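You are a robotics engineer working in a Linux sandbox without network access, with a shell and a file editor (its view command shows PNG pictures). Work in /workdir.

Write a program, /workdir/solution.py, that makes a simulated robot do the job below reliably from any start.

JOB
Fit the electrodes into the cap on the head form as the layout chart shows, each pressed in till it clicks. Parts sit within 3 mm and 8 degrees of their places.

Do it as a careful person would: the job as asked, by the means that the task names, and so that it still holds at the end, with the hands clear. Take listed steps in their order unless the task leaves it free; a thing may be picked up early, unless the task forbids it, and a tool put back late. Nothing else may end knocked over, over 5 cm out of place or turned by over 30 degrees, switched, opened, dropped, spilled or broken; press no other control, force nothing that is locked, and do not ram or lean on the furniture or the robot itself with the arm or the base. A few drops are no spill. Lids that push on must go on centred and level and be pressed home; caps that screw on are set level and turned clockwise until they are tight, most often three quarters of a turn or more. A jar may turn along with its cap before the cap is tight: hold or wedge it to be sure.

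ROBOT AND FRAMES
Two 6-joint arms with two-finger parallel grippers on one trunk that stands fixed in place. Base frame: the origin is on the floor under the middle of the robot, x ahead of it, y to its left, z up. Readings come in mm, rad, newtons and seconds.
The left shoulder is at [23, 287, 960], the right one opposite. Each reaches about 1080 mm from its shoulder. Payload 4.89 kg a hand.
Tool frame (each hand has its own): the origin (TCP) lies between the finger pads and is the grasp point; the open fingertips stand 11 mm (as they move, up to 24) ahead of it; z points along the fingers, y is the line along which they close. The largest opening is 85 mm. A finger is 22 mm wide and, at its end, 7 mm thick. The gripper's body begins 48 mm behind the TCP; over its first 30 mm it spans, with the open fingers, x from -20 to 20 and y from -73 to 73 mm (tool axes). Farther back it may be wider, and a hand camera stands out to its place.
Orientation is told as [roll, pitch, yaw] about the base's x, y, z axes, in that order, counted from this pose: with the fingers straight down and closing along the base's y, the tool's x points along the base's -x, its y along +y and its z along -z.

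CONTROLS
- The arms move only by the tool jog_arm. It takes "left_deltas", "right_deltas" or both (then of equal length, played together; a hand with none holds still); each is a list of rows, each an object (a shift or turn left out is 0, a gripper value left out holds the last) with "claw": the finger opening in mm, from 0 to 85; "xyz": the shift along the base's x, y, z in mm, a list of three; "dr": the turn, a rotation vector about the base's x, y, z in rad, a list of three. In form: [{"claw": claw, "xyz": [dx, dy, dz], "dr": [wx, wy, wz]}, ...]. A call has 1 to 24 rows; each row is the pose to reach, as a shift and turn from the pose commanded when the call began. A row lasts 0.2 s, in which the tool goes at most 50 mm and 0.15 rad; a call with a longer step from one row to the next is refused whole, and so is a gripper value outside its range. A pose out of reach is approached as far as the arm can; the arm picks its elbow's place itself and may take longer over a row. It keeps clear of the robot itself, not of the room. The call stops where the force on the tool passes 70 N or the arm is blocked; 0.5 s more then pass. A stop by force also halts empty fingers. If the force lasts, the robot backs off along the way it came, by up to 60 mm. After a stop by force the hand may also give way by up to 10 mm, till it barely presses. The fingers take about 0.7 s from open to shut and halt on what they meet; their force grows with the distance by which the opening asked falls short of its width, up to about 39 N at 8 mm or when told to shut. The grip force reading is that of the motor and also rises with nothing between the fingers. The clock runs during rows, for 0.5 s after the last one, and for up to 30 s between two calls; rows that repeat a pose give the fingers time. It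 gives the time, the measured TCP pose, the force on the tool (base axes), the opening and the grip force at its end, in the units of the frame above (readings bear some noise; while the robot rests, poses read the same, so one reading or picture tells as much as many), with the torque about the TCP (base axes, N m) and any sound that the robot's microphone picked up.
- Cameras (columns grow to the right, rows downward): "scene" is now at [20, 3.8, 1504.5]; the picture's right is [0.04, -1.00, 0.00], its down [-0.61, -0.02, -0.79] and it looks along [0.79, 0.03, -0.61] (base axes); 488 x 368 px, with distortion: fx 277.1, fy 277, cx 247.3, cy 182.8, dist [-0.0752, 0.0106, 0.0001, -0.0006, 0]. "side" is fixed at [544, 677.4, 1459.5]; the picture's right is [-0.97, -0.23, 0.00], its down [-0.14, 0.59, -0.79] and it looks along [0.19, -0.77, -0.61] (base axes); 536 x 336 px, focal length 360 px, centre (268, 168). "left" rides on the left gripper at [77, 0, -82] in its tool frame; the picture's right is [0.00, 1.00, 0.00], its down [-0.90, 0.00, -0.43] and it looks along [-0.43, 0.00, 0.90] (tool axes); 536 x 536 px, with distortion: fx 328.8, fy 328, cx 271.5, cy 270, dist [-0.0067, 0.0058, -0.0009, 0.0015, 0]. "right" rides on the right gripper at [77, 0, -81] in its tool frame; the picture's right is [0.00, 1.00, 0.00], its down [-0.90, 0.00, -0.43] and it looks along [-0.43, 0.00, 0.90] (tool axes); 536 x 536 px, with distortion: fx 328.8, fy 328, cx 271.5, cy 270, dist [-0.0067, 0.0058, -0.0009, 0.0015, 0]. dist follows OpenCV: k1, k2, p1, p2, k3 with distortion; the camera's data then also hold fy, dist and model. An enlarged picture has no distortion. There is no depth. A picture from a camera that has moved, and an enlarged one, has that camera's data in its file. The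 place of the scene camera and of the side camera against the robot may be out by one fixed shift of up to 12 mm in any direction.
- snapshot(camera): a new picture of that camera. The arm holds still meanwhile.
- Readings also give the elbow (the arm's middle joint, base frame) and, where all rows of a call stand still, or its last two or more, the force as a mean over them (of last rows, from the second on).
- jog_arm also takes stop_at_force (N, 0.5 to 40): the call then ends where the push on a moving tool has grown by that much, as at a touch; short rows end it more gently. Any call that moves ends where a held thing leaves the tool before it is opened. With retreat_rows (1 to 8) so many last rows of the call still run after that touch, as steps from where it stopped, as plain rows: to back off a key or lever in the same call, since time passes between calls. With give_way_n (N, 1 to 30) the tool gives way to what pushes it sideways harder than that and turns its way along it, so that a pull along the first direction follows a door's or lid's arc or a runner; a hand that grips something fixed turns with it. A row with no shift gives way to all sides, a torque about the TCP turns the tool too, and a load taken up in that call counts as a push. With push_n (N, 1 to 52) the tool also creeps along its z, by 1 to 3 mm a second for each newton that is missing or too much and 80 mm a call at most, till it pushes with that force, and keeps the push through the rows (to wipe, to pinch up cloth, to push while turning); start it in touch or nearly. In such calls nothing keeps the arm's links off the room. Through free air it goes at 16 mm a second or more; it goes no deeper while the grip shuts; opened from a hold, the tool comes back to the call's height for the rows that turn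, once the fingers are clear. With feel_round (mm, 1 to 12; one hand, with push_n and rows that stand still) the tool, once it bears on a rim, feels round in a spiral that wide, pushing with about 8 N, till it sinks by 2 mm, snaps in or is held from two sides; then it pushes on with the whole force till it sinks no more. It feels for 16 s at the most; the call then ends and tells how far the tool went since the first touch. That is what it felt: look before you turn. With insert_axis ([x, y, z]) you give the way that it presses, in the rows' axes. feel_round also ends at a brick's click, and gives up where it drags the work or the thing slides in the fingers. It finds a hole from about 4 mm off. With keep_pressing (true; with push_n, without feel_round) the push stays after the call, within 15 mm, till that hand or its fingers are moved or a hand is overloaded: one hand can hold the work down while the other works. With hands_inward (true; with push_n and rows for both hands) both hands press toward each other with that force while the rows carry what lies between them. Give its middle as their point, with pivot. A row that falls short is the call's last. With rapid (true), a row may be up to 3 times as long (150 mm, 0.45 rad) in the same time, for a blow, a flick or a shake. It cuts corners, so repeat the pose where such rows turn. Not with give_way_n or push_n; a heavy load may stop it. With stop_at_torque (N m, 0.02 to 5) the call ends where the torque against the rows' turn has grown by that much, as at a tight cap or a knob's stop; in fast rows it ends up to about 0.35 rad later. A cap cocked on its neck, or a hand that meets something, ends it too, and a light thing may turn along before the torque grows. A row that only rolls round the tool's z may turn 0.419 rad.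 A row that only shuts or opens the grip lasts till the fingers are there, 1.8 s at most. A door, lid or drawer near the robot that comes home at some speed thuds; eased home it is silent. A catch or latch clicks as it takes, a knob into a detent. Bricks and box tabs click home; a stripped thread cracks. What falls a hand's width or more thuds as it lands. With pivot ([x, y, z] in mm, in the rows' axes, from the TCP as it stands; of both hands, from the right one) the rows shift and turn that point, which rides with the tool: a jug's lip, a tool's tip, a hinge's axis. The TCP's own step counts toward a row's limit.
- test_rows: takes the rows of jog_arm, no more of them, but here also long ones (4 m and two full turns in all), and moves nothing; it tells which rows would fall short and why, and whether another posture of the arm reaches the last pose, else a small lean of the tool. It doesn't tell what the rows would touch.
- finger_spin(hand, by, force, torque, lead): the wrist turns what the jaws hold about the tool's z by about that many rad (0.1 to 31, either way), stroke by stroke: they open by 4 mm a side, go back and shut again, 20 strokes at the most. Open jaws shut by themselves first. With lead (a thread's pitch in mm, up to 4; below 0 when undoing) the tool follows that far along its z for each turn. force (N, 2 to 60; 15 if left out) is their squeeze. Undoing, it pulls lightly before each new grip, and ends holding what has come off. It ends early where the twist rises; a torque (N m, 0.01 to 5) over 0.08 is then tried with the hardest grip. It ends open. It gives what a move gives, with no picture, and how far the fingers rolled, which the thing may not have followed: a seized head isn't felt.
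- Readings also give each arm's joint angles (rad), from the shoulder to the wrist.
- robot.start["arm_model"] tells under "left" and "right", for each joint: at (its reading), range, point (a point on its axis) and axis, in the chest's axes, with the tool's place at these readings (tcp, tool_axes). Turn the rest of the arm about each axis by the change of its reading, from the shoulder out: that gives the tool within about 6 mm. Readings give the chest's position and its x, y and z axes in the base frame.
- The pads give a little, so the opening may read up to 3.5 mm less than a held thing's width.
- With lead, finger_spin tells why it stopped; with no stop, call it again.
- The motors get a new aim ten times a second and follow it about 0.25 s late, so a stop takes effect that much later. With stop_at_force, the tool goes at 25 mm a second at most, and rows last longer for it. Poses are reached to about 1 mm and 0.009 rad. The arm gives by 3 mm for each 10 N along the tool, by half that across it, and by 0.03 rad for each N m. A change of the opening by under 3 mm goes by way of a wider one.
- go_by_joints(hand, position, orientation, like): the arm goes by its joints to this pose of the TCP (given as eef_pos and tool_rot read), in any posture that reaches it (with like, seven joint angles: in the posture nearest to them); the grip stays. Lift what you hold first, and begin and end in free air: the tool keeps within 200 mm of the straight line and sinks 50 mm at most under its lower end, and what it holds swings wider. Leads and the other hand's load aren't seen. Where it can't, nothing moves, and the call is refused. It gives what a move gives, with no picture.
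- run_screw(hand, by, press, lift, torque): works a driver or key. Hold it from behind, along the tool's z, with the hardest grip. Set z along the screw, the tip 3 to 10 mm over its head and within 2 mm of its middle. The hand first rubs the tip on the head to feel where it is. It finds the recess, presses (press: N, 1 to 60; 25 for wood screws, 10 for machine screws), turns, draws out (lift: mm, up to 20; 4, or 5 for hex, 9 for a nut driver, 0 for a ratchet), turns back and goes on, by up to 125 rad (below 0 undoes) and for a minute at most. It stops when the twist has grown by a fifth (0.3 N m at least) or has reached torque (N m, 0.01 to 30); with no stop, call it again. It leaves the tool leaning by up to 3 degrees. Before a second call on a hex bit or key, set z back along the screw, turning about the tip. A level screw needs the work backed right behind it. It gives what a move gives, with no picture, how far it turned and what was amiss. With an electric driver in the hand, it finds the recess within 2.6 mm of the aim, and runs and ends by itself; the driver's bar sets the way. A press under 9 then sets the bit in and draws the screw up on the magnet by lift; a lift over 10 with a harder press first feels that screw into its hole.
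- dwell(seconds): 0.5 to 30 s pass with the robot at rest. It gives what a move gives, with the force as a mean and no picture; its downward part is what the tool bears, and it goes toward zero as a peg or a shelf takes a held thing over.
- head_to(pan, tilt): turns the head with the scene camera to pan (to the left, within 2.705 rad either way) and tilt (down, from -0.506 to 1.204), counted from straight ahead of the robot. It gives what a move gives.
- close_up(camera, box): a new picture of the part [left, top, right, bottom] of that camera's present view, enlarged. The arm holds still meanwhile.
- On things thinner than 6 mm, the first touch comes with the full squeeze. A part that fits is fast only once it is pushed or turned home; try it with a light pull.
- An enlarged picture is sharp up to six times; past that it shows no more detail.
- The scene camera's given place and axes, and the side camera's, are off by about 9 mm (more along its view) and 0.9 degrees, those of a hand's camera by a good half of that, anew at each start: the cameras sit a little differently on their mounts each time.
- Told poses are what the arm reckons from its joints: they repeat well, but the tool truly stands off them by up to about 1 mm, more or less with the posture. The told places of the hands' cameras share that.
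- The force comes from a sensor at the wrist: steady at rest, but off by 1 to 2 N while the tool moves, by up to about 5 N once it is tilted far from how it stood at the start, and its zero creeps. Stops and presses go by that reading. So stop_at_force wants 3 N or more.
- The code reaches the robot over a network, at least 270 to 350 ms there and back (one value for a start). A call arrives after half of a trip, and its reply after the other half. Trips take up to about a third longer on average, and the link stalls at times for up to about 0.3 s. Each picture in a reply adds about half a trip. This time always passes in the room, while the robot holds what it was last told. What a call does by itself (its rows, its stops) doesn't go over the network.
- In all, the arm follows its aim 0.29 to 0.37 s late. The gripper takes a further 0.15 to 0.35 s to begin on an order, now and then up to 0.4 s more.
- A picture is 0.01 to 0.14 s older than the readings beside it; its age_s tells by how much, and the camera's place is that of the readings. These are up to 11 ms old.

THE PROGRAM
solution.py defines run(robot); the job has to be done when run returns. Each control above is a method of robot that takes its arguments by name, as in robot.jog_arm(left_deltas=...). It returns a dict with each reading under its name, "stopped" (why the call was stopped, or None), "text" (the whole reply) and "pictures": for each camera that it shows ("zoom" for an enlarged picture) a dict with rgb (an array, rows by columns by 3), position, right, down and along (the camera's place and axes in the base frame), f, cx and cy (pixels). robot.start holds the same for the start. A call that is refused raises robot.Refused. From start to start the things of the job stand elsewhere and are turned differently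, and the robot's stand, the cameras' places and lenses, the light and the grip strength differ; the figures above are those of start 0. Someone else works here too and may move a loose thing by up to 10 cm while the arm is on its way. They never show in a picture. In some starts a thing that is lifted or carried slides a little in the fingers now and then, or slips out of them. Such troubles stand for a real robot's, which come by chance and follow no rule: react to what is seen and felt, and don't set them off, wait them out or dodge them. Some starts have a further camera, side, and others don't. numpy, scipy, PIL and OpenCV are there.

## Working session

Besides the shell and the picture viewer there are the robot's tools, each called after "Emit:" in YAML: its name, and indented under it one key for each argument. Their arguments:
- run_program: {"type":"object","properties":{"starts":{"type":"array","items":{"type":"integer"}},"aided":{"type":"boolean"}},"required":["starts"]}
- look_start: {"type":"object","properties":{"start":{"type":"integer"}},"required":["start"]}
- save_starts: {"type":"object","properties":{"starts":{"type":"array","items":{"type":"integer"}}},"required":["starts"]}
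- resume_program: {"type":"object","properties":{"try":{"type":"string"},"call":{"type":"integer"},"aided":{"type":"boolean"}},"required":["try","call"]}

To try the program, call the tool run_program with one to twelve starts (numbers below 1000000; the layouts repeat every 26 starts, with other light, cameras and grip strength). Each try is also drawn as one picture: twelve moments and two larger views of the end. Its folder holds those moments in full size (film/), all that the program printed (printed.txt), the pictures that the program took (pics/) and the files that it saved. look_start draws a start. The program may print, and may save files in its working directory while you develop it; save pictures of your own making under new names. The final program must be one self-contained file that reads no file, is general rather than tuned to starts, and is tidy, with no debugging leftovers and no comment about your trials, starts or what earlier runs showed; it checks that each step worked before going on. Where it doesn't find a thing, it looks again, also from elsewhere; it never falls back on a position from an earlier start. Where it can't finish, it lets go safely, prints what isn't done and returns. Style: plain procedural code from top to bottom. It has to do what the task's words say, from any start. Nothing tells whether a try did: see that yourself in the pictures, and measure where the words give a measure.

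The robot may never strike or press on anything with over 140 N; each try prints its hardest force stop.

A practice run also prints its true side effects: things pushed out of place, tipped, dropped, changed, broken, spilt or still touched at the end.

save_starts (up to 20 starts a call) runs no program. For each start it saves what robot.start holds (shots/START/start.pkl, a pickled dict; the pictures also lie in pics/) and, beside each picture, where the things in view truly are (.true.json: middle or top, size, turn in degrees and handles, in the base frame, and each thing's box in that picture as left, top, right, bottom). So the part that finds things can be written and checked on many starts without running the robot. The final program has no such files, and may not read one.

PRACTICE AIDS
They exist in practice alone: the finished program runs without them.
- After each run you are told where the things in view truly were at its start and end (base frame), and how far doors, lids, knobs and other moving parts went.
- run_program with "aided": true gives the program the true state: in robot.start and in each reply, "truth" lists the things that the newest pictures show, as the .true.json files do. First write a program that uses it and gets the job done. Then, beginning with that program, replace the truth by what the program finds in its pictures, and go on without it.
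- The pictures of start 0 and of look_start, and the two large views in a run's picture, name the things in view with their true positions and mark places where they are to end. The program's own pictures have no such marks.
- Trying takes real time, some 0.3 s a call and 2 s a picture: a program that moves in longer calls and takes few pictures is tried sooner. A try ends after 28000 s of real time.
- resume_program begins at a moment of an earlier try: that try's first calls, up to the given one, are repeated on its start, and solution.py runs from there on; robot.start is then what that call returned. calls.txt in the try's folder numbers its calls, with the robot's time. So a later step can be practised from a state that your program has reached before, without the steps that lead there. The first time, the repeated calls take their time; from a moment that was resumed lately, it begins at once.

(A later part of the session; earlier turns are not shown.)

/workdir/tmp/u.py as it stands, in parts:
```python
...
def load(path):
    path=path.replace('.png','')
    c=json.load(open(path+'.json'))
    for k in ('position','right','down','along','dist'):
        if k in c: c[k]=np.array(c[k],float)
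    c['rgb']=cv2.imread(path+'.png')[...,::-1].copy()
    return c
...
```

```bash
cd /workdir && sed -n 1,330p src/b_see.py
```

```text
# ---------------------------------------------------------------- pictures
# A view is a picture without distortion, with its camera's pose, focal length and centre.

def project(view, points):
    local = to_local(view["pose"], points)
    return view["centre"] + view["f"] * local[..., :2] / np.maximum(local[..., 2:], 1.0)


def pixel_rays(view, pixels):
    flat = (pixels - view["centre"]) / view["f"]
    return unit(np.concatenate([flat, np.ones_like(flat[..., :1])], -1) @ view["pose"][1].T)


def at_height(view, pixels, height):
    rays, origin = pixel_rays(view, pixels), view["pose"][0]
    return origin + rays * (height - origin[2:]) / np.minimum(rays[..., 2:], -1e-3)


def pixels_per_mm(view, point):
    return view["f"] / max(to_local(view["pose"], point)[2], 1.0)


def sample(image, pixels, outside=0.0):
    return map_coordinates(image.astype(np.float32), [pixels[..., 1], pixels[..., 0]],
                           order=1, cval=outside)


def colour_masks(image):
    hue, saturation, value = cv2.split(cv2.cvtColor(cv2.GaussianBlur(image, (0, 0), 0.7),
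                                                    cv2.COLOR_RGB2HSV))
    hue = (hue + 60) % 360 - 60
    vivid = saturation * value > 0.05
    return {name: vivid & (hue > low) & (hue <= high) & (saturation > least) & (saturation <= most)
            for name, (low, high, least, most) in {**COLOURS, "wood": WOOD}.items()}


def mounted(told, mount):
    return to_base(told, mount[:3]), told[1] @ turn(mount[3:])


def hand_camera(world, hand):
    """The pose that a hand's camera has now."""
    tool = world["pose"][hand]
    return mounted((to_base(tool, CAMERA_PLACE), tool[1] @ CAMERA_AXES), world["mount"][hand])


def make_view(world, camera, picture):
    image = picture["rgb"].astype(np.float32) / 255
    if picture.get("dist") is not None:
        lens = np.array([[picture["f"], 0, picture["cx"]], [0, picture["f"], picture["cy"]], [0, 0, 1]])
        real = lens.copy()
        real[1, 1] = picture.get("fy", picture["f"])
        image = cv2.undistort(image, real, np.array(picture["dist"], float), None, lens)
    axes = np.array([picture["right"], picture["down"], picture["along"]], float).T
    told = np.array(picture["position"], float), Rotation.from_matrix(axes).as_matrix()
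    return {"camera": camera, "image": image * world["gain"][camera], "told": told,
            "pose": mounted(told, world["mount"][camera]), "f": picture["f"],
            "centre": np.array([picture["cx"], picture["cy"]], float)}


def table_points(world, reach, step):
    """A grid on the table top round the head form."""
    steps = np.arange(-reach, reach + 1, step)
    points = to_base(world["head"], np.stack(np.meshgrid(steps, steps, [-HEAD_HEIGHT]), -1).reshape(-1, 3))
    return points[(norm(points[:, :2] - world["head"][0][:2]) <= reach)
                  & (head_distance(world, points + 12 * UP) > 8) & (chart_distance(world, points) > 0)]


def balance(world, view):
    """Set a camera's colour gains so that the wood round the head form has its usual tint."""
    pixels = project(view, table_points(world, 300, 10))
    colours = np.stack([sample(view["image"][..., channel], pixels) for channel in range(3)], -1)
    hue, saturation, value = cv2.cvtColor(colours[None], cv2.COLOR_RGB2HSV)[0].T
    wood = (hue > 8) & (hue < 60) & (saturation > 0.15) & (value > 0.25) & (value < 0.97)
    if wood.sum() > 60:
        wood &= saturation > 0.75 * np.percentile(saturation[wood], 75)
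        tint = np.median(colours[wood] / colours[wood][:, 1:2], 0)
        gain = (WOOD_TINT / tint).astype(np.float32)
        world["gain"][view["camera"]] = world["gain"][view["camera"]] * gain
        view["image"] = view["image"] * gain


def look(world, camera, target=None, radius=None):
    """Take a picture; with a target, an enlarged one of the given radius round it."""
    if target is None:
        view = make_view(world, camera, world["robot"].snapshot(camera=camera)["pictures"][camera])
        if world["head"] is not None:
            balance(world, view)
        world["wide"][camera] = view
    else:
        wide = dict(world["wide"][camera])
        if camera in SIDE:
            wide["pose"] = hand_camera(world, camera)
        size = np.array(wide["image"].shape[1::-1])
        half = np.clip(radius * pixels_per_mm(wide, target), size[1] / 12, size[1] / 2) * size / size[1]
        middle = np.clip(project(wide, target), half, size - half)
        box = [int(round(edge)) for edge in np.r_[middle - half, middle + half]]
        picture = world["robot"].close_up(camera=camera, box=box)["pictures"]["zoom"]
        view = make_view(world, camera, picture)
    if camera in SIDE:
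        rotation = view["told"][1] @ CAMERA_AXES.T
        world["pose"][camera] = view["told"][0] - rotation @ CAMERA_PLACE, rotation
    view["grey"] = view["image"].mean(2)
    view["masks"] = colour_masks(view["image"])
    return view


def blobs(view):
    """The coloured patches in a view, as (colour, middle pixel, area in pixels)."""
    found = []
    for colour in COLOURS:
        mask = cv2.morphologyEx(view["masks"][colour].astype(np.uint8), cv2.MORPH_OPEN, np.ones((3, 3)))
        _, _, stats, middles = cv2.connectedComponentsWithStats(mask)
        found += [(colour, middle, area) for middle, area in zip(middles[1:], stats[1:, 4])]
    return found


def find_edges(image, pixels, normals, reach):
    """Where the image falls most steeply along each normal, and by how much."""
    steps = np.arange(-reach - 1, reach + 1.01, 0.25)
    profile = sample(image, pixels[:, None] + normals[:, None] * steps[:, None], np.nan)
    fall, steps = np.nan_to_num(profile[:, :-8] - profile[:, 8:]), steps[4:-4]
    peak, height = fall.argmax(1), fall.max(1)
    weight = np.maximum(fall - 0.6 * height[:, None], 0) * (abs(steps - steps[peak, None]) < 2)
    offset = weight @ steps / np.maximum(weight.sum(1), 1e-9)
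    inside = (peak > 0) & (peak < len(steps) - 1)
    return pixels + normals * offset[:, None], height * inside


def sight_margin(world, eyes, targets, balls=()):
    """By how much straight lines pass the head form, the chart and any further spheres."""
    eyes, targets = np.atleast_2d(eyes, targets)
    points = targets + (eyes - targets) * np.linspace(0.0, 1.0, 40)[:, None, None]
    margin = np.minimum(head_distance(world, points), chart_distance(world, points)).min(0)
    for centre, radius in holder_balls(world) + list(balls):
        margin = np.minimum(margin, norm(np.cross(centre - eyes, unit(targets - eyes))) - radius - 3)
    return margin


def viewpoints(world, hand, target, distances, max_slant):
    """Reachable, clear postures whose camera looks down at a target; with costs and camera places."""
    slants = [slant for slant in (0.2, 0.4, 0.6, 0.8, 1.0) if slant <= max_slant]
    sights = np.vstack([-UP] + [np.sin(slant) * round_about(UP, 12) - np.cos(slant) * UP
                                for slant in slants])
    eyes, rotations = [], []
    for ray in (unit(np.array([-0.15, 0, 1])), unit(np.array([-0.45, 0, 1]))):
        for spin in np.arange(-4, 4) * np.pi / 4:
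            level = turn(spin * UP) @ FINGERS_DOWN
            for distance in distances:
                eyes.append(target - distance * sights)
                rotations.append(turn_between(level @ ray, sights) @ level)
    eyes, rotations = np.vstack(eyes), np.vstack(rotations)
    postures = to_postures(hand, eyes - rotations @ CAMERA_PLACE, rotations)
    usable = np.isfinite(strain(postures))
    if usable.any():
        usable[usable] = np.minimum(*clearance(world, hand, postures[usable], OPEN)) > 25
    return postures[usable], strain(postures[usable]), eyes[usable]


def go_and_see(world, hand, targets, distances, facing=UP, earlier=()):
    """Bring a hand's camera squarely before some points, but well away from its earlier places."""
    middle = np.atleast_2d(targets).mean(0)
    if not take_turn(world, hand):
        return False
    postures, costs, eyes = viewpoints(world, hand, middle, distances, 1.0)
    if not len(postures):
        return False
    spin = to_postures(hand, *world["pose"][hand])[0, 5]
    costs += 8 * np.arccos(np.clip(unit(eyes - middle) @ facing, -1, 1)) + norm(eyes - middle) / 100
    costs += 0.3 * abs(postures[:, 5] - spin)
    margin = np.min([sight_margin(world, eyes, target) for target in np.atleast_2d(targets)], 0)
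    costs += 2 * np.clip(10 - margin, 0, 20)
    for eye in earlier:
        costs += 80 * np.maximum(unit(eyes - middle) @ unit(eye - middle) - 0.85, 0)
    return any(travel(world, hand, postures[index]) for index in np.argsort(costs)[:3])


def hands_for(world, point):
    """The calibrated hands, the one that is nearer to a point first."""
    return sorted(world["head_for"], key=lambda hand: norm(point - shoulder(hand)))


# ---------------------------------------------------------------- the head form

def level_pose(position, yaw):
    return np.array(position, float), turn(yaw * UP)


def yaw_of(pose):
    return np.arctan2(pose[1][1, 0], pose[1][0, 0])


def match_head(view, head, reach):
    """Draw the head form at a pose, and find the shift at which the drawing fits the picture."""
    ring = round_about(UP, 16)
    ball = np.vstack([ring * np.cos(angle) + UP * np.sin(angle) for angle in np.linspace(-1.4, 1.4, 11)])
    shapes = [(FACE[0] + ball * FACE[1] * 0.92, 0.6), (CAP[0] + ball[80:] * CAP[1], 0.15)]
    eye = to_local(head, view["pose"][0])
    for site in np.argsort(-norm(HOLDERS - eye)):
        top, normal = HOLDERS[site], NORMALS[site]
        ring, facing = round_about(normal, 16), unit(eye - top) @ normal
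        rim = top + RIM_RADIUS * ring
        if facing > -0.3:
            shapes.append((np.vstack([rim, rim - HOLDER_LENGTH * normal]), 0.5))
        if facing > 0:
            shapes += [(rim, 0.75), (top - CHAMFER * normal + BORE_RADIUS * ring, 0.2)]
    shapes = [(project(view, to_base(head, points)), shade) for points, shade in shapes]
    pixels = np.vstack([outline for outline, _ in shapes])
    size = np.array(view["grey"].shape[::-1])
    low = np.maximum(np.floor(pixels.min(0)), 0).astype(int)
    high = np.minimum(np.ceil(pixels.max(0)), size).astype(int)
    if (high - low).min() < 0.6 * np.ptp(pixels, axis=0).min():
        return -1.0, np.zeros(2)
    drawing = np.zeros((high - low)[::-1] * 2, np.float32)
    for outline, shade in shapes:
        corners = np.rint(((outline - low) * 2 + 0.5) * 16).astype(np.int32)
        cv2.fillConvexPoly(drawing, cv2.convexHull(corners), shade, cv2.LINE_8, 4)
    mask = cv2.resize(np.float32(drawing > 0), None, fx=0.5, fy=0.5, interpolation=cv2.INTER_AREA) > 0.9
    drawing = cv2.resize(np.where(drawing > 0, drawing, np.float32(0.45)), None, fx=0.5, fy=0.5,
                         interpolation=cv2.INTER_AREA)
    scale = pixels_per_mm(view, head[0])
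    pad = int(reach * scale) + 1
    window = np.pad(view["grey"], pad, mode="edge")[low[1]:high[1] + 2 * pad, low[0]:high[0] + 2 * pad]
    window, drawing = (cv2.GaussianBlur(image, (0, 0), max(1.2 * scale, 0.7))
                       - cv2.GaussianBlur(image, (0, 0), 12 * scale) for image in (window, drawing))
    window += np.random.default_rng(0).normal(0, 0.01, window.shape).astype(np.float32)
    scores = cv2.matchTemplate(window, drawing, cv2.TM_CCOEFF_NORMED, mask=np.float32(mask))
    _, score, _, best = cv2.minMaxLoc(np.nan_to_num(scores, posinf=-1, neginf=-1))
    return score, np.array(best, float) - pad


def search_head(view, guesses, reach):
    """Match each guessed pose, and give the (score, pose) that result, the best first."""
    results = []
    for head in guesses:
        score, offset = match_head(view, head, reach)
        results.append((score, (at_height(view, project(view, head[0]) + offset, head[0][2]), head[1])))
    return sorted(results, key=lambda result: -result[0])


def fit_holders(view, head):
    """Fit the head's pose to the edges of the holders' rims and bores; with the share that fits."""
    eye = to_local(head, view["pose"][0])
    points, outward, signs = [], [], []
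    for top, normal in zip(HOLDERS, NORMALS):
        if unit(eye - top) @ normal > 0.45:
            ring = round_about(normal, 32)
            far = ring[ring @ unit(eye - top) < 0.05]
            points += [top + RIM_RADIUS * far, top - CHAMFER * normal + BORE_RADIUS * ring]
            outward += [np.cross(normal, far), np.cross(normal, ring)]
            signs += [1] * len(far) + [-1] * len(ring)
    if not points:
        return head, 0.0
    points, tangents = np.vstack(points), np.vstack(outward) * np.array(signs)[:, None]
    grey, scale = cv2.GaussianBlur(view["grey"], (0, 0), 0.8), pixels_per_mm(view, head[0])

    def moved(change):
        return head[0] + change[:3], turn(change[3:] / 60) @ head[1]

    def misfit(change):
        return ((project(view, to_base(moved(change), points[good])) - edges[good]) * normals[good]).sum(1)

    change = np.zeros(6)
    for reach in (3, 2, 1.5, 1, 0.6):
        pixels = project(view, to_base(moved(change), points))
        along = unit(project(view, to_base(moved(change), points + 0.1 * tangents)) - pixels)
        normals = np.c_[-along[:, 1], along[:, 0]]
        edges, strength = find_edges(grey, pixels, normals, max(reach * scale, 2.0))
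        good = strength > 0.25 * np.percentile(strength, 80)
        if good.sum() < 20:
            return head, 0.0
        change = least_squares(lambda x: np.r_[misfit(x), 0.1 * x], change, loss="cauchy", f_scale=0.5).x
    shown = sample(np.ones_like(grey), pixels) > 0
    return moved(change), (abs(misfit(change)) < max(0.2 * scale, 0.5)).sum() / max(shown.sum(), 1)


def find_head(world):
    """Find the head form with the scene camera, turning it to either side if need be."""
    height = NOMINAL_TABLE + HEAD_HEIGHT
    for aim in (None, (0.0, 0.7), (0.6, 0.7), (-0.6, 0.7)):
        if aim:
            world["robot"].head_to(pan=aim[0], tilt=aim[1])
        guesses = [level_pose((x, y, height), np.arctan2(y, x) + yaw) for x in range(500, 1200, 160)
                   for y in range(-560, 561, 160) for yaw in (-0.9, -0.45, 0, 0.45, 0.9)]
        matches, tried = search_head(look(world, "scene"), guesses, 90), []
        for _, (place, _) in matches:
            if len(tried) == 4 or any(norm(place - other) < 120 for other in tried):
                continue
            tried.append(place)
            view = look(world, "scene", place - 70 * UP, 160)
            facing = np.arctan2(place[1], place[0])
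            guesses = [level_pose(place, facing + yaw) for yaw in np.arange(-1.4, 1.41, 0.07)]
            score, head = search_head(view, guesses, 60)[0]
            note("scene head", score, head[0], yaw_of(head))
            if score > 0.4:
                world["head"] = head
                return True
    return False


def calibrate(world, hand):
    """Look at the cap from several sides, and solve for the camera's mount and the head's pose."""
    if not take_turn(world, hand):
        return False
    postures, costs, eyes = viewpoints(world, hand, world["head"][0] - 15 * UP, (210, 270, 340), 0.6)
    if not len(postures):
        return False
    rotations, lines = from_postures(hand, postures)[1], eyes - world["head"][0]
    traits = np.c_[2 * rotations[:, :, 2], rotations[:, :, 0]]
    costs = 0.1 * costs + norm(lines) / 400
    novelty = 4 * unit(lines) @ UP + norm(lines) / 250 + rotations[:, 2, 0] - abs(postures[:, 5])
    seen = []
    for _ in range(10):
        index = np.argmax(novelty - costs)
        difference = norm(traits - traits[index])
        costs[difference < 0.2] += 2
        if not travel(world, hand, postures[index]):
            continue
        if not seen:
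            look(world, hand)
        view = look(world, hand, world["head"][0] - 15 * UP, 100 if seen else 140)
        head = world["head"]
        for reach, yaws in ((60, np.arange(-0.2, 0.21, 0.05)), (25, [-0.03, 0, 0.03]))[bool(seen):]:
            score, head = search_head(view, [level_pose(head[0], yaw_of(head) + yaw) for yaw in yaws], reach)[0]
        head, share = fit_holders(view, head)
        note("calib", hand, score, share, head[0], yaw_of(head))
        if share < 0.5:
            continue
```

```bash
cd /workdir && sed -n 331,620p src/b_see.py; cat src/dbg.py; cat tmp/build.sh tmp/ed.py tmp/t5.py tmp/u.py
```

```text
        if not seen and not world["head_for"]:
            world["chart"] = world["chart"][0] + (head[0] - world["head"][0]) * [1, 1, 0], world["chart"][1]
            world["head"] = level_pose(head[0], yaw_of(head))
        novelty = np.minimum(novelty, difference) if seen else difference
        seen.append((view["told"], to_local(view["pose"], to_base(head, HOLDERS))))
        if len(seen) == 6:
            break
    if len(seen) < 4:
        return False

    def misfit(values):
        holders = to_base(level_pose(values[6:9], values[9]), HOLDERS)
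        errors = [to_base(mounted(told, values[:6]), points) - holders for told, points in seen]
        return np.r_[np.ravel(errors), values[:6] * [0.1, 0.1, 0.1, 30, 30, 30]]

    result = least_squares(misfit, np.r_[np.zeros(6), world["head"][0], yaw_of(world["head"])], x_scale="jac")
    note("mount", hand, result.x[:3], result.x[3:6] * 100, result.x[6:], np.sqrt(np.mean(result.fun ** 2)))
    if np.sqrt(np.mean(result.fun ** 2)) > 1.0:
        return False
    world["mount"][hand] = result.x[:6]
    world["head"] = world["head_for"][hand] = level_pose(result.x[6:9], result.x[9])
    world["table"] = result.x[8] - HEAD_HEIGHT
    return True


# ---------------------------------------------------------------- the chart

def chart_axes(yaws):
    return turn(np.multiply.outer(yaws, UP)) @ turn((CHART_LEAN - np.pi / 2) * LEFT)


def find_chart(world, view):
    """The chart's pose that puts its discs on coloured patches and the gaps between them on paper."""
    coloured = np.any([view["masks"][colour] for colour in COLOURS], 0)
    coloured = cv2.morphologyEx(coloured.astype(np.uint8), cv2.MORPH_CLOSE, np.ones((3, 3)))
    spots = (DISCS[:, None] + 14 * round_about(UP, 6)).reshape(-1, 3)
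    gaps = np.array([(row, col, 0) for row in np.arange(-2.5, 3) for col in np.arange(-2.5, 3)])
    gaps = gaps * np.r_[CHART_PITCH, 0]
    not_paper = coloured | view["masks"]["wood"]
    axes = chart_axes(yaw_of(world["head"]) + np.arange(-0.9, 0.91, 0.05))
    patches = [pixel for _, pixel, area in blobs(view) if area > 0.15 * (40 * view["f"] / 1300) ** 2]
    best = (0.0, None)
    for pixel in patches:
        for disc in DISCS:
            anchor = at_height(view, pixel, world["table"] + CHART_HEIGHT + disc[0] * np.cos(CHART_LEAN))
            if norm(anchor - world["head"][0]) < 650:
                origins = anchor - axes @ disc
                on, off = (project(view, origins[:, None] + points @ axes.transpose(0, 2, 1))
                           for points in (spots, gaps))
                scores = sample(coloured, on).sum(1) / 6 - sample(not_paper, off).sum(1)
                if scores.max() > best[0]:
                    best = scores.max(), (origins[scores.argmax()], axes[scores.argmax()])
    return best


def refine_chart(view, chart):
    """Shift and turn the chart on the table till its discs cover the coloured patches best."""
    coloured = np.float32(np.any([view["masks"][colour] for colour in COLOURS], 0))
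    coloured = cv2.GaussianBlur(coloured, (0, 0), 1.5 * pixels_per_mm(view, chart[0]))
    inside, outside = ((DISCS[:, None] + radius * round_about(UP, 16)).reshape(-1, 3) for radius in (17, 23))

    def moved(change):
        return chart[0] + np.r_[change[:2], 0], turn(change[2] / 100 * UP) @ chart[1]

    def mismatch(change):
        on, off = (sample(coloured, project(view, to_base(moved(change), ring))) for ring in (inside, outside))
        return off.sum() - on.sum()

    simplex = np.vstack([np.zeros(3), 6 * np.eye(3)])
    return moved(minimize(mismatch, simplex[0], method="Nelder-Mead",
                          options={"initial_simplex": simplex, "xatol": 0.2, "fatol": 0.05}).x)


def read_discs(world, view):
    """Note the colour of each disc that shows plainly; None for a white one, which stays empty."""
    chart = world["chart"]
    paper = np.percentile(sample(view["grey"], project(view, to_base(chart, DISCS + [0, 23.5, 0]))), 75)
    in_sight = sight_margin(world, view["pose"][0], to_base(chart, DISCS + 20 * UP)) > 12
    for site in np.flatnonzero(in_sight):
        rim = project(view, to_base(chart, DISCS[site] + 16 * round_about(UP, 24)))
        letters = project(view, to_base(chart, DISCS[site] + np.mgrid[-6:7, -10:11, 0:1].reshape(3, -1).T))
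        shares = {colour: sample(view["masks"][colour], rim).mean() for colour in COLOURS}
        colour = max(shares, key=shares.get)
        ground = np.percentile(sample(view["grey"], rim), 30)
        ink = np.percentile(sample(view["grey"], letters), 8)
        if shares[colour] > 0.6:
            world["layout"][site] = colour
        elif sum(shares.values()) < 0.1 and ground > 0.7 * paper and 0 < ink < 0.7 * ground:
            world["layout"][site] = None


def place_chart(world):
    """Find roughly where the chart stands, so that the arms can keep clear of it."""
    for aim in (None, (0.3, 0.6), (-0.3, 0.6), (0.8, 0.6)):
        if aim:
            world["robot"].head_to(pan=aim[0], tilt=aim[1])
        score, chart = find_chart(world, look(world, "scene"))
        guess = chart[0] if score > 3 else to_base(world["head"], np.array([250.0, 100.0, -90.0]))
        view = look(world, "scene", guess, 220 if score > 3 else 400)
        score, chart = find_chart(world, view)
        if score > 4:
            world["chart"] = refine_chart(view, chart)
            note("chart", score, world["chart"][0], to_local(world["head"], world["chart"][0]))
            return True
    return False


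def read_chart(world):
    """Read every disc of the chart with a hand's camera, from several sides if need be."""
    earlier = []
    for hand in (hands_for(world, world["chart"][0]) * 6)[:6]:
        unread = [site for site in range(len(SITES)) if site not in world["layout"]]
        discs = to_base(world["chart"], DISCS[unread] + 20 * UP)
        if go_and_see(world, hand, discs, (330, 420, 520), world["chart"][1][:, 2], earlier):
            wide = look(world, hand)
            view = look(world, hand, world["chart"][0], 190)
            score, chart = find_chart(world, view)
            if score > 4:
                world["chart"] = refine_chart(view, chart)
                read_discs(world, view)
                scan_table(world, wide)
                note("chart", score, world["chart"][0], to_local(world["head"], world["chart"][0]), len(world["layout"]))
            if len(world["layout"]) == len(SITES):
                return True
            earlier.append(view["pose"][0])
    return False


# ---------------------------------------------------------------- the table and the electrodes

def open_pixels(world, view):
    """Where a hand's camera sees past the head form, the chart and its own fingers to the table."""
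    hand, (rows, columns) = view["camera"], view["grey"].shape
    grid = np.stack(np.meshgrid(np.linspace(0, columns, 2 * 60 + 1)[1::2],
                                np.linspace(0, rows, 2 * 60 + 1)[1::2]), -1).reshape(-1, 2)
    points = at_height(view, grid - 0.5, world["table"] + 18)
    fingers = [(to_base(world["pose"][hand], sphere[:3]), sphere[3])
               for sphere in tool_spheres(world["opening"][hand]) if sphere[2] > -70]
    margin = sight_margin(world, view["pose"][0], points, fingers)
    margin = np.minimum(margin, 650 - norm(points - view["pose"][0]))
    return cv2.resize(np.float32(np.clip(margin, -20, 20)).reshape(60, 60), (columns, rows)) > 1


def map_table(world, view, clear):
    """Mark as free each cell through which bare wood is seen, at the height of the racks."""
    wood = cv2.morphologyEx(np.uint8(view["masks"]["wood"] & clear), cv2.MORPH_OPEN, np.ones((3, 3)))
    _, labels, stats, middles = cv2.connectedComponentsWithStats(1 - wood)
    ranges = to_local(view["pose"], at_height(view, middles, world["table"]))[:, 2]
    small = stats[:, 4] * (ranges / view["f"]) ** 2 < 900
    small &= ~np.isin(np.arange(len(small)), np.r_[labels[[0, -1]].ravel(), labels[:, [0, -1]].ravel()])
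    cells = np.moveaxis(np.indices(MAP_SHAPE), 0, -1) * MAP_CELL + MAP_CORNER
    cells = np.dstack([cells, np.full(MAP_SHAPE, world["table"] + RACK_HEIGHT)])
    world["free"] |= sample((wood > 0) | small[labels], project(view, cells)) > 0.99
    world["free"] |= (abs(to_local(world["head"], cells)[..., :2]) < FOOT_PLATE + 14).all(-1)
    world["room"] = np.maximum(distance_transform_edt(world["free"]) - 0.5, 0) * MAP_CELL


def scan_table(world, view):
    """Bring the map and the list of loose electrodes up to date with a hand camera's view."""
    clear = open_pixels(world, view)
    map_table(world, view, clear)
    depth = distance_transform_edt(np.pad(clear, 1))[1:-1, 1:-1]

    def plainly_seen(point, margin):
        return sample(depth, project(view, point[None]))[0] > margin * pixels_per_mm(view, point)

    seen = []
    for colour, pixel, area in blobs(view):
        centre = at_height(view, pixel, world["table"] + 17)
        size = area / pixels_per_mm(view, centre) ** 2
        nearby = map_cells(centre + np.vstack([radius * round_about(UP, 12) for radius in (25, 60)]))
        if 90 < size < 900 and plainly_seen(centre, 2) and world["free"][nearby].mean() > 0.2:
            seen.append({"colour": colour, "centre": centre, "axis": UP})
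    world["loose"] = seen + [one for one in world["loose"] if not plainly_seen(one["centre"], 12)
                             and all(norm(one["centre"] - new["centre"]) > 18 for new in seen)]
    world["unseen"] = [point for point in world["unseen"] if not plainly_seen(point + 17 * UP, 12)]


def search_table(world):
    """Look at the part of the table that is nearest to the head form and not yet seen."""
    points = np.array(world["unseen"])
    nearest = points[norm(points - world["head"][0]).argmin()]
    target = points[norm(points - nearest) < 160].mean(0) / 2 + nearest / 2 + 17 * UP
    for hand in hands_for(world, target):
        if go_and_see(world, hand, [target, nearest + 17 * UP], (340, 420)):
            scan_table(world, look(world, hand))
            break
    world["unseen"] = [point for point in world["unseen"] if norm(point - nearest) > 30]
    note("search", to_local(world["head"], target)[:2], len(world["unseen"]), "".join(sorted(one["colour"][0] for one in world["loose"])))


def sight(view, colour, near):
    """A view with the patch of a colour that is nearest to a point, and its outline; or None."""
    scale = pixels_per_mm(view, near)
    mask = cv2.morphologyEx(np.uint8(view["masks"][colour]), cv2.MORPH_OPEN, np.ones((3, 3)))
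    _, labels, stats, middles = cv2.connectedComponentsWithStats(mask)
    distances = np.where(stats[:, 4] > 60 * scale ** 2, norm(middles - project(view, near)) / scale, np.inf)
    distances[0] = np.inf
    if distances.min() > 18:
        return None
    core = labels == distances.argmin()
    away = distance_transform_edt(~core) / scale
    image = cv2.GaussianBlur(view["image"], (0, 0), 1.0)
    tint = image / (image.sum(2, keepdims=True) + 0.02)
    around = (away > 3) & (away < 5)
    likeness = tint @ (np.median(tint[core], 0) - np.median(tint[around], 0))
    shaded = (away < 3) & (likeness > 0.25 * np.median(likeness[core]) + 0.75 * np.percentile(likeness[around], 92))
    labels = cv2.connectedComponents(cv2.morphologyEx(np.uint8(core | shaded), cv2.MORPH_OPEN, np.ones((5, 5))))[1]
    patch = labels == np.bincount(labels[core]).argmax()
    return {**view, "patch": patch, "outline": (np.argwhere(patch)[:, ::-1] @ DIRECTIONS.T).max(0) + 0.3}


def outline_errors(seen, centre, axis):
    """How far, in mm, an electrode at some pose would reach past an outline in each direction."""
    ring = round_about(axis, 40)
    points = np.vstack([centre + along * axis + radius * ring for along, radius in BODY_PROFILE])
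    return ((project(seen, points) @ DIRECTIONS.T).max(0) - seen["outline"]) / pixels_per_mm(seen, centre)


def fit_pose(sightings, centre, axis, level=False):
    """The misfit, centre and axis that match some outlines best; if level, at the same height and tilt."""
    freedom = np.array([1, 1, 0, 0, 0, 0.1] if level else [1, 1, 1, 0.1, 0.1, 0.1])

    def pose(change):
        return centre + (change * freedom)[:3], turn((change * freedom)[3:]) @ axis

    def errors(change):
        return np.concatenate([change / 300] + [outline_errors(seen, *pose(change)) for seen in sightings])

    result = least_squares(errors, np.zeros(6), loss="soft_l1", f_scale=0.1, max_nfev=60)
    return np.minimum(abs(result.fun[6:]), 1).mean(), *pose(result.x)


def pin_evidence(seen, centre, axis):
    """How much a view tells for the pin being at the lower end of an axis, and not at the upper."""
    toward = unit(seen["pose"][0] - centre)
    if abs(axis @ toward) > 0.55:
        facing = np.sign(axis @ toward)
        face = centre + facing * BODY_HALF * axis + 2.5 * round_about(axis, 8)
        return facing * (2 * sample(seen["patch"], project(seen, face)).mean() - 1)
    contrasts = []
    for way in (-axis, axis):
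        points = (centre + np.linspace(14.5, 17, 4)[:, None, None] * way
                  + np.linspace(-7, 7, 29)[:, None] * unit(np.cross(axis, toward)))
        profile = np.stack([sample(seen["image"][..., channel], project(seen, points)).mean(0)
                            for channel in range(3)], -1)
        contrasts.append(norm(profile[2:] - profile[:-2]).sum() / max(profile.mean(), 0.01))
    return (contrasts[0] - contrasts[1]) / max(sum(contrasts), 0.01)


def middle_of(seen, height):
    return at_height(seen, 2 * seen["outline"] @ DIRECTIONS / len(DIRECTIONS), height)


def measure_standing(world, seen):
    """The centre and axis of an electrode that plainly stands on the table; else None."""
    error, centre, axis = fit_pose([seen], middle_of(seen, world["table"] + rest_height(UP)), UP, True)
    note("standing", error, centre, pin_evidence(seen, centre, axis))
    return (centre, axis) if error < 0.2 and pin_evidence(seen, centre, axis) > 0 else None


def measure_anyhow(world, sightings):
    """The centre and axis of an electrode that rests in any way, from two views; or None."""
    start = middle_of(sightings[0], world["table"] + 15)
    error, centre, axis = min((fit_pose(sightings, start, axis) for axis in (UP, *round_about(UP, 8)[:4])),
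                              key=lambda fit: fit[0])
    note("anyhow", error, centre - world["table"] * UP, axis, [round(float(pin_evidence(seen, centre, axis)), 2) for seen in sightings])
    if sum(pin_evidence(seen, centre, axis) for seen in sightings) < 0:
        axis = -axis
    if abs(axis[2]) > 0.96:
        axis = np.sign(axis[2]) * UP
    elif abs(axis[2]) < 0.2:
        axis = unit(axis * [1, 1, 0])
    if centre[2] < world["table"] + rest_height(axis) + 3:
        centre = middle_of(sightings[0], world["table"] + rest_height(axis))
        _, centre, axis = fit_pose(sightings[:1], centre, axis, True)
    return (centre, axis) if error < 0.6 else None


def measure_slide(world, hand):
    """How far the held electrode has slid across the line of sight, in the tool's frame."""
    held, tool = world["held"][hand], world["pose"][hand]
    centre = to_base(tool, held["centre"])
    seen = sight(look(world, hand, centre, 35), held["colour"], centre)
    if seen is None:
        return np.zeros(3)
    errors = outline_errors(seen, centre, tool[1] @ held["axis"])
    upper, lower = (np.median(errors[side * DIRECTIONS[:, 1] > 0.9]) for side in (-1, 1))
    note("slide", upper, -lower)
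    return np.median([0, upper, -lower]) * unit(np.cross(held["centre"] - CAMERA_PLACE, LEFT))


# ---- development only
import pickle, time, traceback
LOG, NOTES = [], []
def note(*a):
    f=lambda x: np.array2string(np.asarray(x),precision=2,suppress_small=True,separator=',') if isinstance(x,(np.ndarray,float,np.floating)) else str(x)
    NOTES.append('%d '%len(LOG)+' '.join(f(x) for x in a))
class Recorder:
    def __init__(s,r): s.r=r; s.start=r.start; s.Refused=r.Refused; s.world=None
    def __getattr__(s,name):
        def f(**kw):
            r=getattr(s.r,name)(**kw)
            e={k:v for k,v in r.items() if k!='pictures'}; e['call']=name; e['args']=kw
            e['pics']={c:{**p,'rgb':None} for c,p in r.get('pictures',{}).items()}
            if s.world: e['world']=pickle.dumps({k:v for k,v in s.world.items() if k not in('robot','reading','wide','free','room')})
            LOG.append(e)
            if r.get('stopped') or r.get('heard') or 'out of reach' in r['text']: note('   >>',name,r.get('stopped'),r.get('heard'),[l for l in r['text'].split('\n') if 'out of reach' in l])
            return r
        return f
_run,_new=run,new_world
def new_world(robot):
    robot.world=_new(robot); return robot.world
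def run(robot):
    rec=Recorder(robot); t=time.time(); c=time.process_time()
    try: _run(rec)
    except Exception:
        note(traceback.format_exc()); raise
    finally:
        note('real',time.time()-t,'cpu',time.process_time()-c)
        pickle.dump(LOG,open('log.pkl','wb')); open('notes.txt','w').write('\n'.join(NOTES)+'\n')
        if rec.world: pickle.dump({k:v for k,v in rec.world.items() if k not in('robot','wide')},open('world.pkl','wb'))
cd /workdir; cat src/a_model.py src/b_see.py src/c_plan.py src/d_act.py "$@" src/dbg.py > solution.py; python3 -c "import ast;ast.parse(open('solution.py').read())"
def sub(path, old, new):
    s=open(path).read(); assert s.count(old)==1,(path,old[:60],s.count(old)); open(path,'w').write(s.replace(old,new))
def block(path, start, end, new):
    s=open(path).read(); i=s.index(start); j=s.index(end,i) if end else len(s); open(path,'w').write(s[:i]+new+s[j:])
A,B,C,D='src/a_model.py','src/b_see.py','src/c_plan.py','src/d_act.py'
import sys; sys.path.insert(0,'tmp'); sys.path.insert(0,'.')
from u import *
import solution as S, time
np.set_printoptions(precision=1,suppress=True,linewidth=200)
D=pickle.load(open('tmp/layouts.pkl','rb'))
LAY={'Fz':'orange','FC4':'blue','FCz':'yellow','FC3':'red','C4':'blue','C2':'blue','Cz':'green','C1':'red','C3':'red','CP4':'blue','CP3':'red'}
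def setup(s,seed=0):
    d=D[s]; st=pickle.load(open(f'shots/{s}/start.pkl','rb'))
    class R:
        start=st; rows=0
        def jog_arm(s,**k):
            s.rows+=len(k.get('left_deltas',k.get('right_deltas')))+4
            return {'stopped':None,'text':'','left_grip_width':29,'right_grip_width':29}
    w=S._new(R()); w['opening']={'left':29,'right':29}
    for h in S.SIDE: S.park(w,h)
    w['head']=h=d['head']; w['head_for']={'left':h,'right':h}
    w['chart']=d['chart'] if s not in(5,10) else (S.to_base(h,np.array([250,230,-93.])),S.chart_axes(S.yaw_of(h)))
    w['layout']={i:LAY.get(n) for i,n in enumerate(S.NAMES)}
    cells=np.moveaxis(np.indices(S.MAP_SHAPE),0,-1)*2.+S.MAP_CORNER; cells=np.dstack([cells,np.full(S.MAP_SHAPE,735.)]); q=S.to_local(h,cells)
    free=(q[...,0]>-250)&(q[...,0]<450)&(q[...,1]>-277)&(q[...,1]<420)&~((abs(q[...,0])<72)&(abs(abs(q[...,1])-182)<43))
    cols=list(LAY.values()); np.random.default_rng(seed+s).shuffle(cols)
    for t,c in zip(d['E'],cols):
        p=np.array(t['centre']); l=S.to_local(h,p)
        if abs(l[0])<88 and abs(l[1])<84 and abs(l[0])/88+abs(l[1])/84<1.9:
            k=int(abs(l[1])-84>abs(l[0])-88); l[k]=np.sign(l[k])*(88,84)[k]; p=S.to_base(h,l)
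        ax=S.UP if t['tilt']<45 else S.turn(np.random.default_rng(seed+s).uniform(0,7)*S.UP)@S.AHEAD
        p[2]=738 if t['tilt']<45 else 728.5
        w['loose'].append({'colour':c,'centre':p,'axis':ax}); free|=S.norm(cells[...,:2]-p[:2])<12
    w['free']=free; w['room']=np.maximum(S.distance_transform_edt(free)-.5,0)*2
    return w
def name(p):
    g=p['grip']; return f"{p['hand'][0]}{np.degrees(np.arctan2(g['axis'][0],-g['axis'][2])):.0f}{'w' if g['opening']>30 else ''}>{S.NAMES[p['site']] if 'site' in p else 'T'}"
def step(w,one):
        rest=[o for o in w['loose'] if o is not one]
        th=S.holder_costs(w,one['colour']); g=S.plan_fitting(w,one['centre'],S.UP,th); hand=g['hand'] if g else S.hands_for(w,one['centre'])[0]
        ok=S.go_and_see(w,hand,one['centre'],(210,270,340,420)); eye=S.hand_camera(w,hand)[0]
        tag='' if ok else '!see'
        m=S.sight_margin(w,eye,one['centre'])[0]; sl=np.arccos(S.unit(eye-one['centre'])[2])
        if m<9 or sl>.5: tag+=f'(m{m:.0f} s{sl:.1f})'
        p=S.plan_move(w,one,th,True)
        if not p: w['loose']=rest; return f"NOPLAN{S.to_local(w['head'],one['centre'])[:2].round()}"+tag
        hand,grip,R=p['hand'],p['grip'],p['rotation']; pos=one['centre']-R@grip['centre']
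        if not(S.take_turn(w,hand) and S.go_before(w,hand,pos,R)): tag+='!pick'
        w['pose'][hand]=(S.way_in(pos,R)[0],R); w['loose']=rest; w['held'][hand]=grip
        m=S.sight_margin(w,S.hand_camera(w,hand)[0],one['centre'])[0]
        if m<5: tag+=f'(pre{m:.0f})'
        c,ax=S.seat(w['head'],p['site']) if 'site' in p else p['rest']; n=ax if 'site' in p else None
        cs,Rs=S.approaches(w,hand,[grip],c,ax,p.get('site')); pos=c-Rs[0]@grip['centre']
        if not S.go_before(w,hand,pos,Rs[0],n): tag+='!bring'
        w['pose'][hand]=(S.way_in(pos,Rs[0],n)[0],Rs[0]); w['held'][hand]=None
        if 'site' in p: w['fitted'].append(p['site'])
        else: w['loose'].append({'colour':one['colour'],'centre':c,'axis':ax if grip['opening']<30 else S.turn(1*S.UP)@one['axis']})
        return name(p)+tag
def dry(w):
    out=[]
    while w['loose'] and len(out)<20: out.append(step(w,max(w['loose'],key=lambda o:o['centre'][1])))
    return out
if __name__=='__main__':
    for s in map(int,sys.argv[1:]):
        w=setup(s); t=time.time(); o=dry(w); print(s,' '.join(o),f'| {w["robot"].rows*.2:.0f}s cpu{time.time()-t:.0f}',flush=True)
import numpy as np, cv2, json, glob, os
def load(path):
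    path=path.replace('.png','')
    c=json.load(open(path+'.json'))
    for k in ('position','right','down','along','dist'):
        if k in c: c[k]=np.array(c[k],float)
    c['rgb']=cv2.imread(path+'.png')[...,::-1].copy()
    return c
def ray(c,u,v):
    K=np.array([[c['f'],0,c['cx']],[0,c.get('fy',c['f']),c['cy']],[0,0,1]])
    x,y=cv2.undistortPoints(np.array([[[u,v]]],float),K,c.get('dist',np.zeros(5)))[0,0]
    d=c['right']*x+c['down']*y+c['along']
    return d/np.linalg.norm(d)
def tri(obs):
    A=np.zeros((3,3));b=np.zeros(3)
    for c,u,v in obs:
        d=ray(c,u,v);M=np.eye(3)-np.outer(d,d);A+=M;b+=M@c['position']
    return np.linalg.solve(A,b)
def save(name,im): cv2.imwrite('/workdir/tmp/'+name+'.png',np.ascontiguousarray(im[...,::-1]))
def mont(ims,n,size=None):
    if size: ims=[cv2.resize(i,size,interpolation=cv2.INTER_AREA) for i in ims]
    ims=list(ims)+[np.zeros_like(ims[0])]*((-len(ims))%n)
    return np.vstack([np.hstack(ims[i:i+n]) for i in range(0,len(ims),n)])
import pickle
def loadlog(d):
    L=pickle.load(open(d+'/log.pkl','rb'))
    for e in L:
        for c,p in e['pics'].items(): p['rgb']=cv2.imdecode(p['rgb'],1)
    return L
def runlog(d):
    L=pickle.load(open(d+'/log.pkl','rb'))
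    fs=sorted(f for f in glob.glob(d+'/pics/*.png') if not os.path.basename(f).startswith('000_'))
    fs.sort(key=lambda f:int(os.path.basename(f).split('_')[0]))
    P=[(i+1,e,p) for i,e in enumerate(L) for p in e['pics'].values()]
    assert len(P)==len(fs),(len(P),len(fs))
    for (i,e,p),f in zip(P,fs): p['file']=f
    return L,{i:(e,p) for i,e,p in P}
def pic(P,i):
    e,p=P[i]; p=dict(p); p['rgb']=cv2.imread(p['file'])[...,::-1].copy(); return p
def view(S,P,i,w=None):
    e,_=P[i]; w=w or pickle.loads(e['world']); c=e['args']['camera']
    v=S.make_view(w,c,pic(P,i))
    if e['call']=='snapshot': S.balance(w,v)
    v['grey']=v['image'].mean(2); v['masks']=S.colour_masks(v['image']); return w,v
def u8(v): return np.clip(v['image']*255,0,255).astype(np.uint8)
def lab(im,t):
    im=np.ascontiguousarray(im); cv2.putText(im,str(t),(5,28),0,.9,(255,255,0),2); return im
```

```bash
cd /workdir && ls tmp shots/15 shots/15/pics runs && python3 -c "
import json
d=json.load(open('shots/15/pics/000_scene.true.json'))
print(json.dumps(d)[:2500])
"; cat tmp/t6.py; cat tmp/t11.py
```

```text
runs:
002_start1
004_start0
005_start0
006_start0
007_start17
007_start4
007_start8
008_start0
008_start1
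008_start3
009_start0
009_start1
009_start28
009_start30
009_start31
009_start32
009_start33
009_start34

shots/15:
pics
start.pkl

shots/15/pics:
000_left.json
000_left.png
000_left.true.json
000_right.json
000_right.png
000_right.true.json
000_scene.json
000_scene.png
000_scene.true.json
000_side.json
000_side.png
000_side.true.json

tmp:
a.png
b.png
base.py
build.sh
calls.py
col.py
ed.py
fit1.pkl
fit1.py
geo.py
inhand.py
kin0.py
layouts.pkl
m0.png
m1.png
mont.py
o1
o1.txt
o2
o2.txt
show.py
src_009
t1.py
t10.py
t11.py
t2.py
t3.py
t4.py
t5.py
t6.py
t7.py
t8.py
t9.py
u.py
v1.py
v2.py
v3.py
v4.py
{"time_s": 0.0, "things": [{"name": "cap electrode", "centre": [866.0, 114.0, 734.0], "size": [17.0, 17.0, 27.0], "yaw": 165.0, "tilt": 0, "foot_top_z": [720.0, 747.0]}, {"name": "cap electrode", "centre": [608.0, -123.0, 734.0], "size": [17.0, 17.0, 27.0], "yaw": 159.0, "tilt": 0, "foot_top_z": [720.0, 747.0], "box": [274, 217, 279, 224]}, {"name": "cap electrode", "centre": [860.0, -45.0, 734.0], "size": [17.0, 17.0, 27.0], "yaw": 110.0, "tilt": 0, "foot_top_z": [720.0, 747.0]}, {"name": "cap electrode", "centre": [770.0, 36.0, 734.0], "size": [17.0, 17.0, 27.0], "yaw": -4.0, "tilt": 0, "foot_top_z": [720.0, 747.0]}, {"name": "cap electrode", "centre": [728.0, -161.0, 734.0], "size": [17.0, 17.0, 27.0], "yaw": 40.0, "tilt": 0, "foot_top_z": [720.0, 747.0]}, {"name": "cap electrode", "centre": [925.0, -264.0, 734.0], "size": [17.0, 17.0, 27.0], "yaw": 142.0, "tilt": 0, "foot_top_z": [720.0, 747.0]}, {"name": "cap electrode", "centre": [826.0, -315.0, 734.0], "size": [17.0, 17.0, 27.0], "yaw": 136.0, "tilt": 0, "foot_top_z": [720.0, 747.0]}, {"name": "cap electrode", "centre": [697.0, -62.0, 734.0], "size": [17.0, 17.0, 27.0], "yaw": -37.0, "tilt": 0, "foot_top_z": [720.0, 747.0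], "box": [256, 200, 261, 207]}, {"name": "cap electrode", "centre": [755.0, -82.0, 734.0], "size": [17.0, 17.0, 27.0], "yaw": -16.0, "tilt": 0, "foot_top_z": [720.0, 747.0]}, {"name": "cap electrode", "centre": [912.0, -104.0, 734.0], "size": [17.0, 17.0, 27.0], "yaw": 94.0, "tilt": 0, "foot_top_z": [720.0, 747.0]}, {"name": "cap electrode", "centre": [919.0, 103.0, 734.0], "size": [17.0, 17.0, 27.0], "yaw": -125.0, "tilt": 0, "foot_top_z": [720.0, 747.0]}]}
import sys; sys.path.insert(0,'tmp'); sys.path.insert(0,'.')
from t5 import *
W=pickle.load(open('runs/007_start17/world.pkl','rb')); print(W['head'][0],S.yaw_of(W['head']))
D[17]['head']=W['head']
np.set_printoptions(precision=2,suppress=True,linewidth=200)
w=setup(17)
for one in w['loose']:
  if one['centre'][0]>920:
    print(one['centre'],S.to_local(w['head'],one['centre']))
    res=[]
    for tilt in np.radians(np.arange(-45,76,5)):
      g=S.make_grip(tilt,10)
      for lean in np.radians([0,-10,10,-20,20]):
        side=S.round_about(S.UP,72); fr=np.stack([np.cross(side,S.UP),side,np.broadcast_to(S.UP,side.shape)],2)
        R=fr@S.turn(lean*S.AHEAD)@np.array([np.cross(S.LEFT,g['axis']),S.LEFT,g['axis']])
        P=S.to_postures('left',one['centre']-R@g['centre'],R)
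        ok=np.hypot(P[:,1],P[:,2])<812
        if not ok.any(): continue
        c,r=S.body_spheres('left',P[ok],29)
        d=np.min([S.head_distance(w,c),S.chart_distance(w,c),np.where(r>20,c[...,2]-735,99)]+[S.norm(c-a)-b for a,b in S.holder_balls(w)],0)-r
        k=d.min(1).argmax(); res.append((d.min(1)[k],np.degrees(tilt),np.degrees(lean),P[ok][k],d[k].argmin()-len(r)))
    for L in (0,10,20):
      for r in sorted([r for r in res if abs(round(r[2]))==L],key=lambda r:-r[0])[:3]: print('   ',round(r[0],1),round(r[1]),round(r[2]),r[3],r[4])
import sys; sys.path.insert(0,'tmp'); sys.path.insert(0,'.')
from t5 import *
rng=np.random.default_rng(int(sys.argv[1])); t=time.time(); n=0
while time.time()-t<200:
    s=int(rng.integers(26)); w=setup(s); w['loose']=[]; w['fitted']=[i for i in S.open_sites(w) if rng.random()<.5 and i!=8]
    while True:
        l=np.r_[rng.uniform(-150,150),rng.uniform(-240,240),0]; ax=S.turn(rng.uniform(0,7)*S.UP)@S.AHEAD
        pts=l+np.array([-15,-6,3])[:,None]*ax
        plate=S.box_distance(pts,[-82,-77,-9],[82,77,9]); rack=S.box_distance(abs(pts),[-72,139,-9],[72,225,9])
        if S.norm(pts).min()<40: continue
        if plate[1]<0: z=8
        elif rack[1]<0: z=15
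        elif min(plate.min(),rack.min())>8.5: z=0
        else: continue
        break
    p=S.to_base(w['head'],l); p[2]=w['table']+8.5+z; w['head'][0][2]=w['table']+S.HEAD_HEIGHT
    one={'colour':'green','centre':p,'axis':w['head'][1]@ax}; w['loose']=[one]
    r=step(w,one); n+=1
    print(s,l[:2].round(),z,p[:2].round(),r,flush=True)
```

```bash
cd /workdir && cat tmp/calls.py; grep -n -i "lost\|thud" runs/009_start32/notes.txt runs/009_start28/notes.txt; cat tmp/inhand.py
```

```text
import sys; sys.path.insert(0,'tmp'); sys.path.insert(0,'.')
from u import *
import solution as S
np.set_printoptions(precision=1,suppress=True,linewidth=200)
L=pickle.load(open(glob.glob('runs/'+sys.argv[1]+'*')[0]+'/log.pkl','rb'))
for r in sys.argv[2:]:
  a,b=map(int,r.split('-'))
  for i in range(a,b+1):
    e=L[i-1]; A=e['args']
    if e['call']!='jog_arm': print(i,e['call'],A); continue
    h='left' if 'left_deltas' in A else 'right'; rows=A[h+'_deltas']; p,R=S.read_pose(e,h)
    print(i,h[0],len(rows),'d',np.array(rows[-1]['xyz'])@R,rows[0].get('claw',''),'pos',p,'F',np.array(e[h+'_force'])@R,'T',np.array(e[h+'_wrist_torque'])@R*100,e[h+'_grip_width'],e.get('heard') or '',e['stopped'] or '')
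runs/009_start32/notes.txt:129:237    >> jog_arm stopped in row 12 (right hand): the held thing left the tool; the commanded pose is now the measured one thud []
runs/009_start32/notes.txt:130:237 LOST
runs/009_start32/notes.txt:131:238    >> jog_arm None thud, thud []
runs/009_start28/notes.txt:119:222    >> jog_arm stopped in row 10 (left hand): the held thing left the tool; the commanded pose is now the measured one thud []
runs/009_start28/notes.txt:120:222 LOST
import sys; sys.path.insert(0,'tmp'); sys.path.insert(0,'.')
from u import *
import solution as S
np.set_printoptions(precision=1,suppress=True,linewidth=200)
for a in sys.argv[1:]:
    d=glob.glob('runs/'+a)[0]; L=pickle.load(open(d+'/log.pkl','rb')); print('==',a)
    for i,e in enumerate(L,1):
        if e['call']!='close_up' or 'world' not in e: continue
        w=pickle.loads(e['world']); h=e['args']['camera']
        if h not in S.SIDE or not w['held'][h]: continue
        p=e['pics']['zoom']; R=np.array([p['right'],p['down'],p['along']]).T@S.CAMERA_AXES.T; tool=(np.array(p['position'])-R@S.CAMERA_PLACE,R)
        T=[t for t in e.get('truth',[]) if t['name']=='cap electrode']
        H=w['held'][h]; c=S.to_base(tool,H['centre']-4.5*H['axis'])
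        if not T: print(i,'none'); continue
        t=min(T,key=lambda t:S.norm(t['centre']-c))
        print(i,h[0],H['colour'][0],'grip tilt %.0f'%np.degrees(np.arctan2(H['axis'][0],-H['axis'][2])),'off',(t['centre']-c)@R,'tilt',t['tilt'],'vs %.0f'%np.degrees(np.arccos((R@H['axis'])[2])),'g',np.round(-S.UP@R,2))
```

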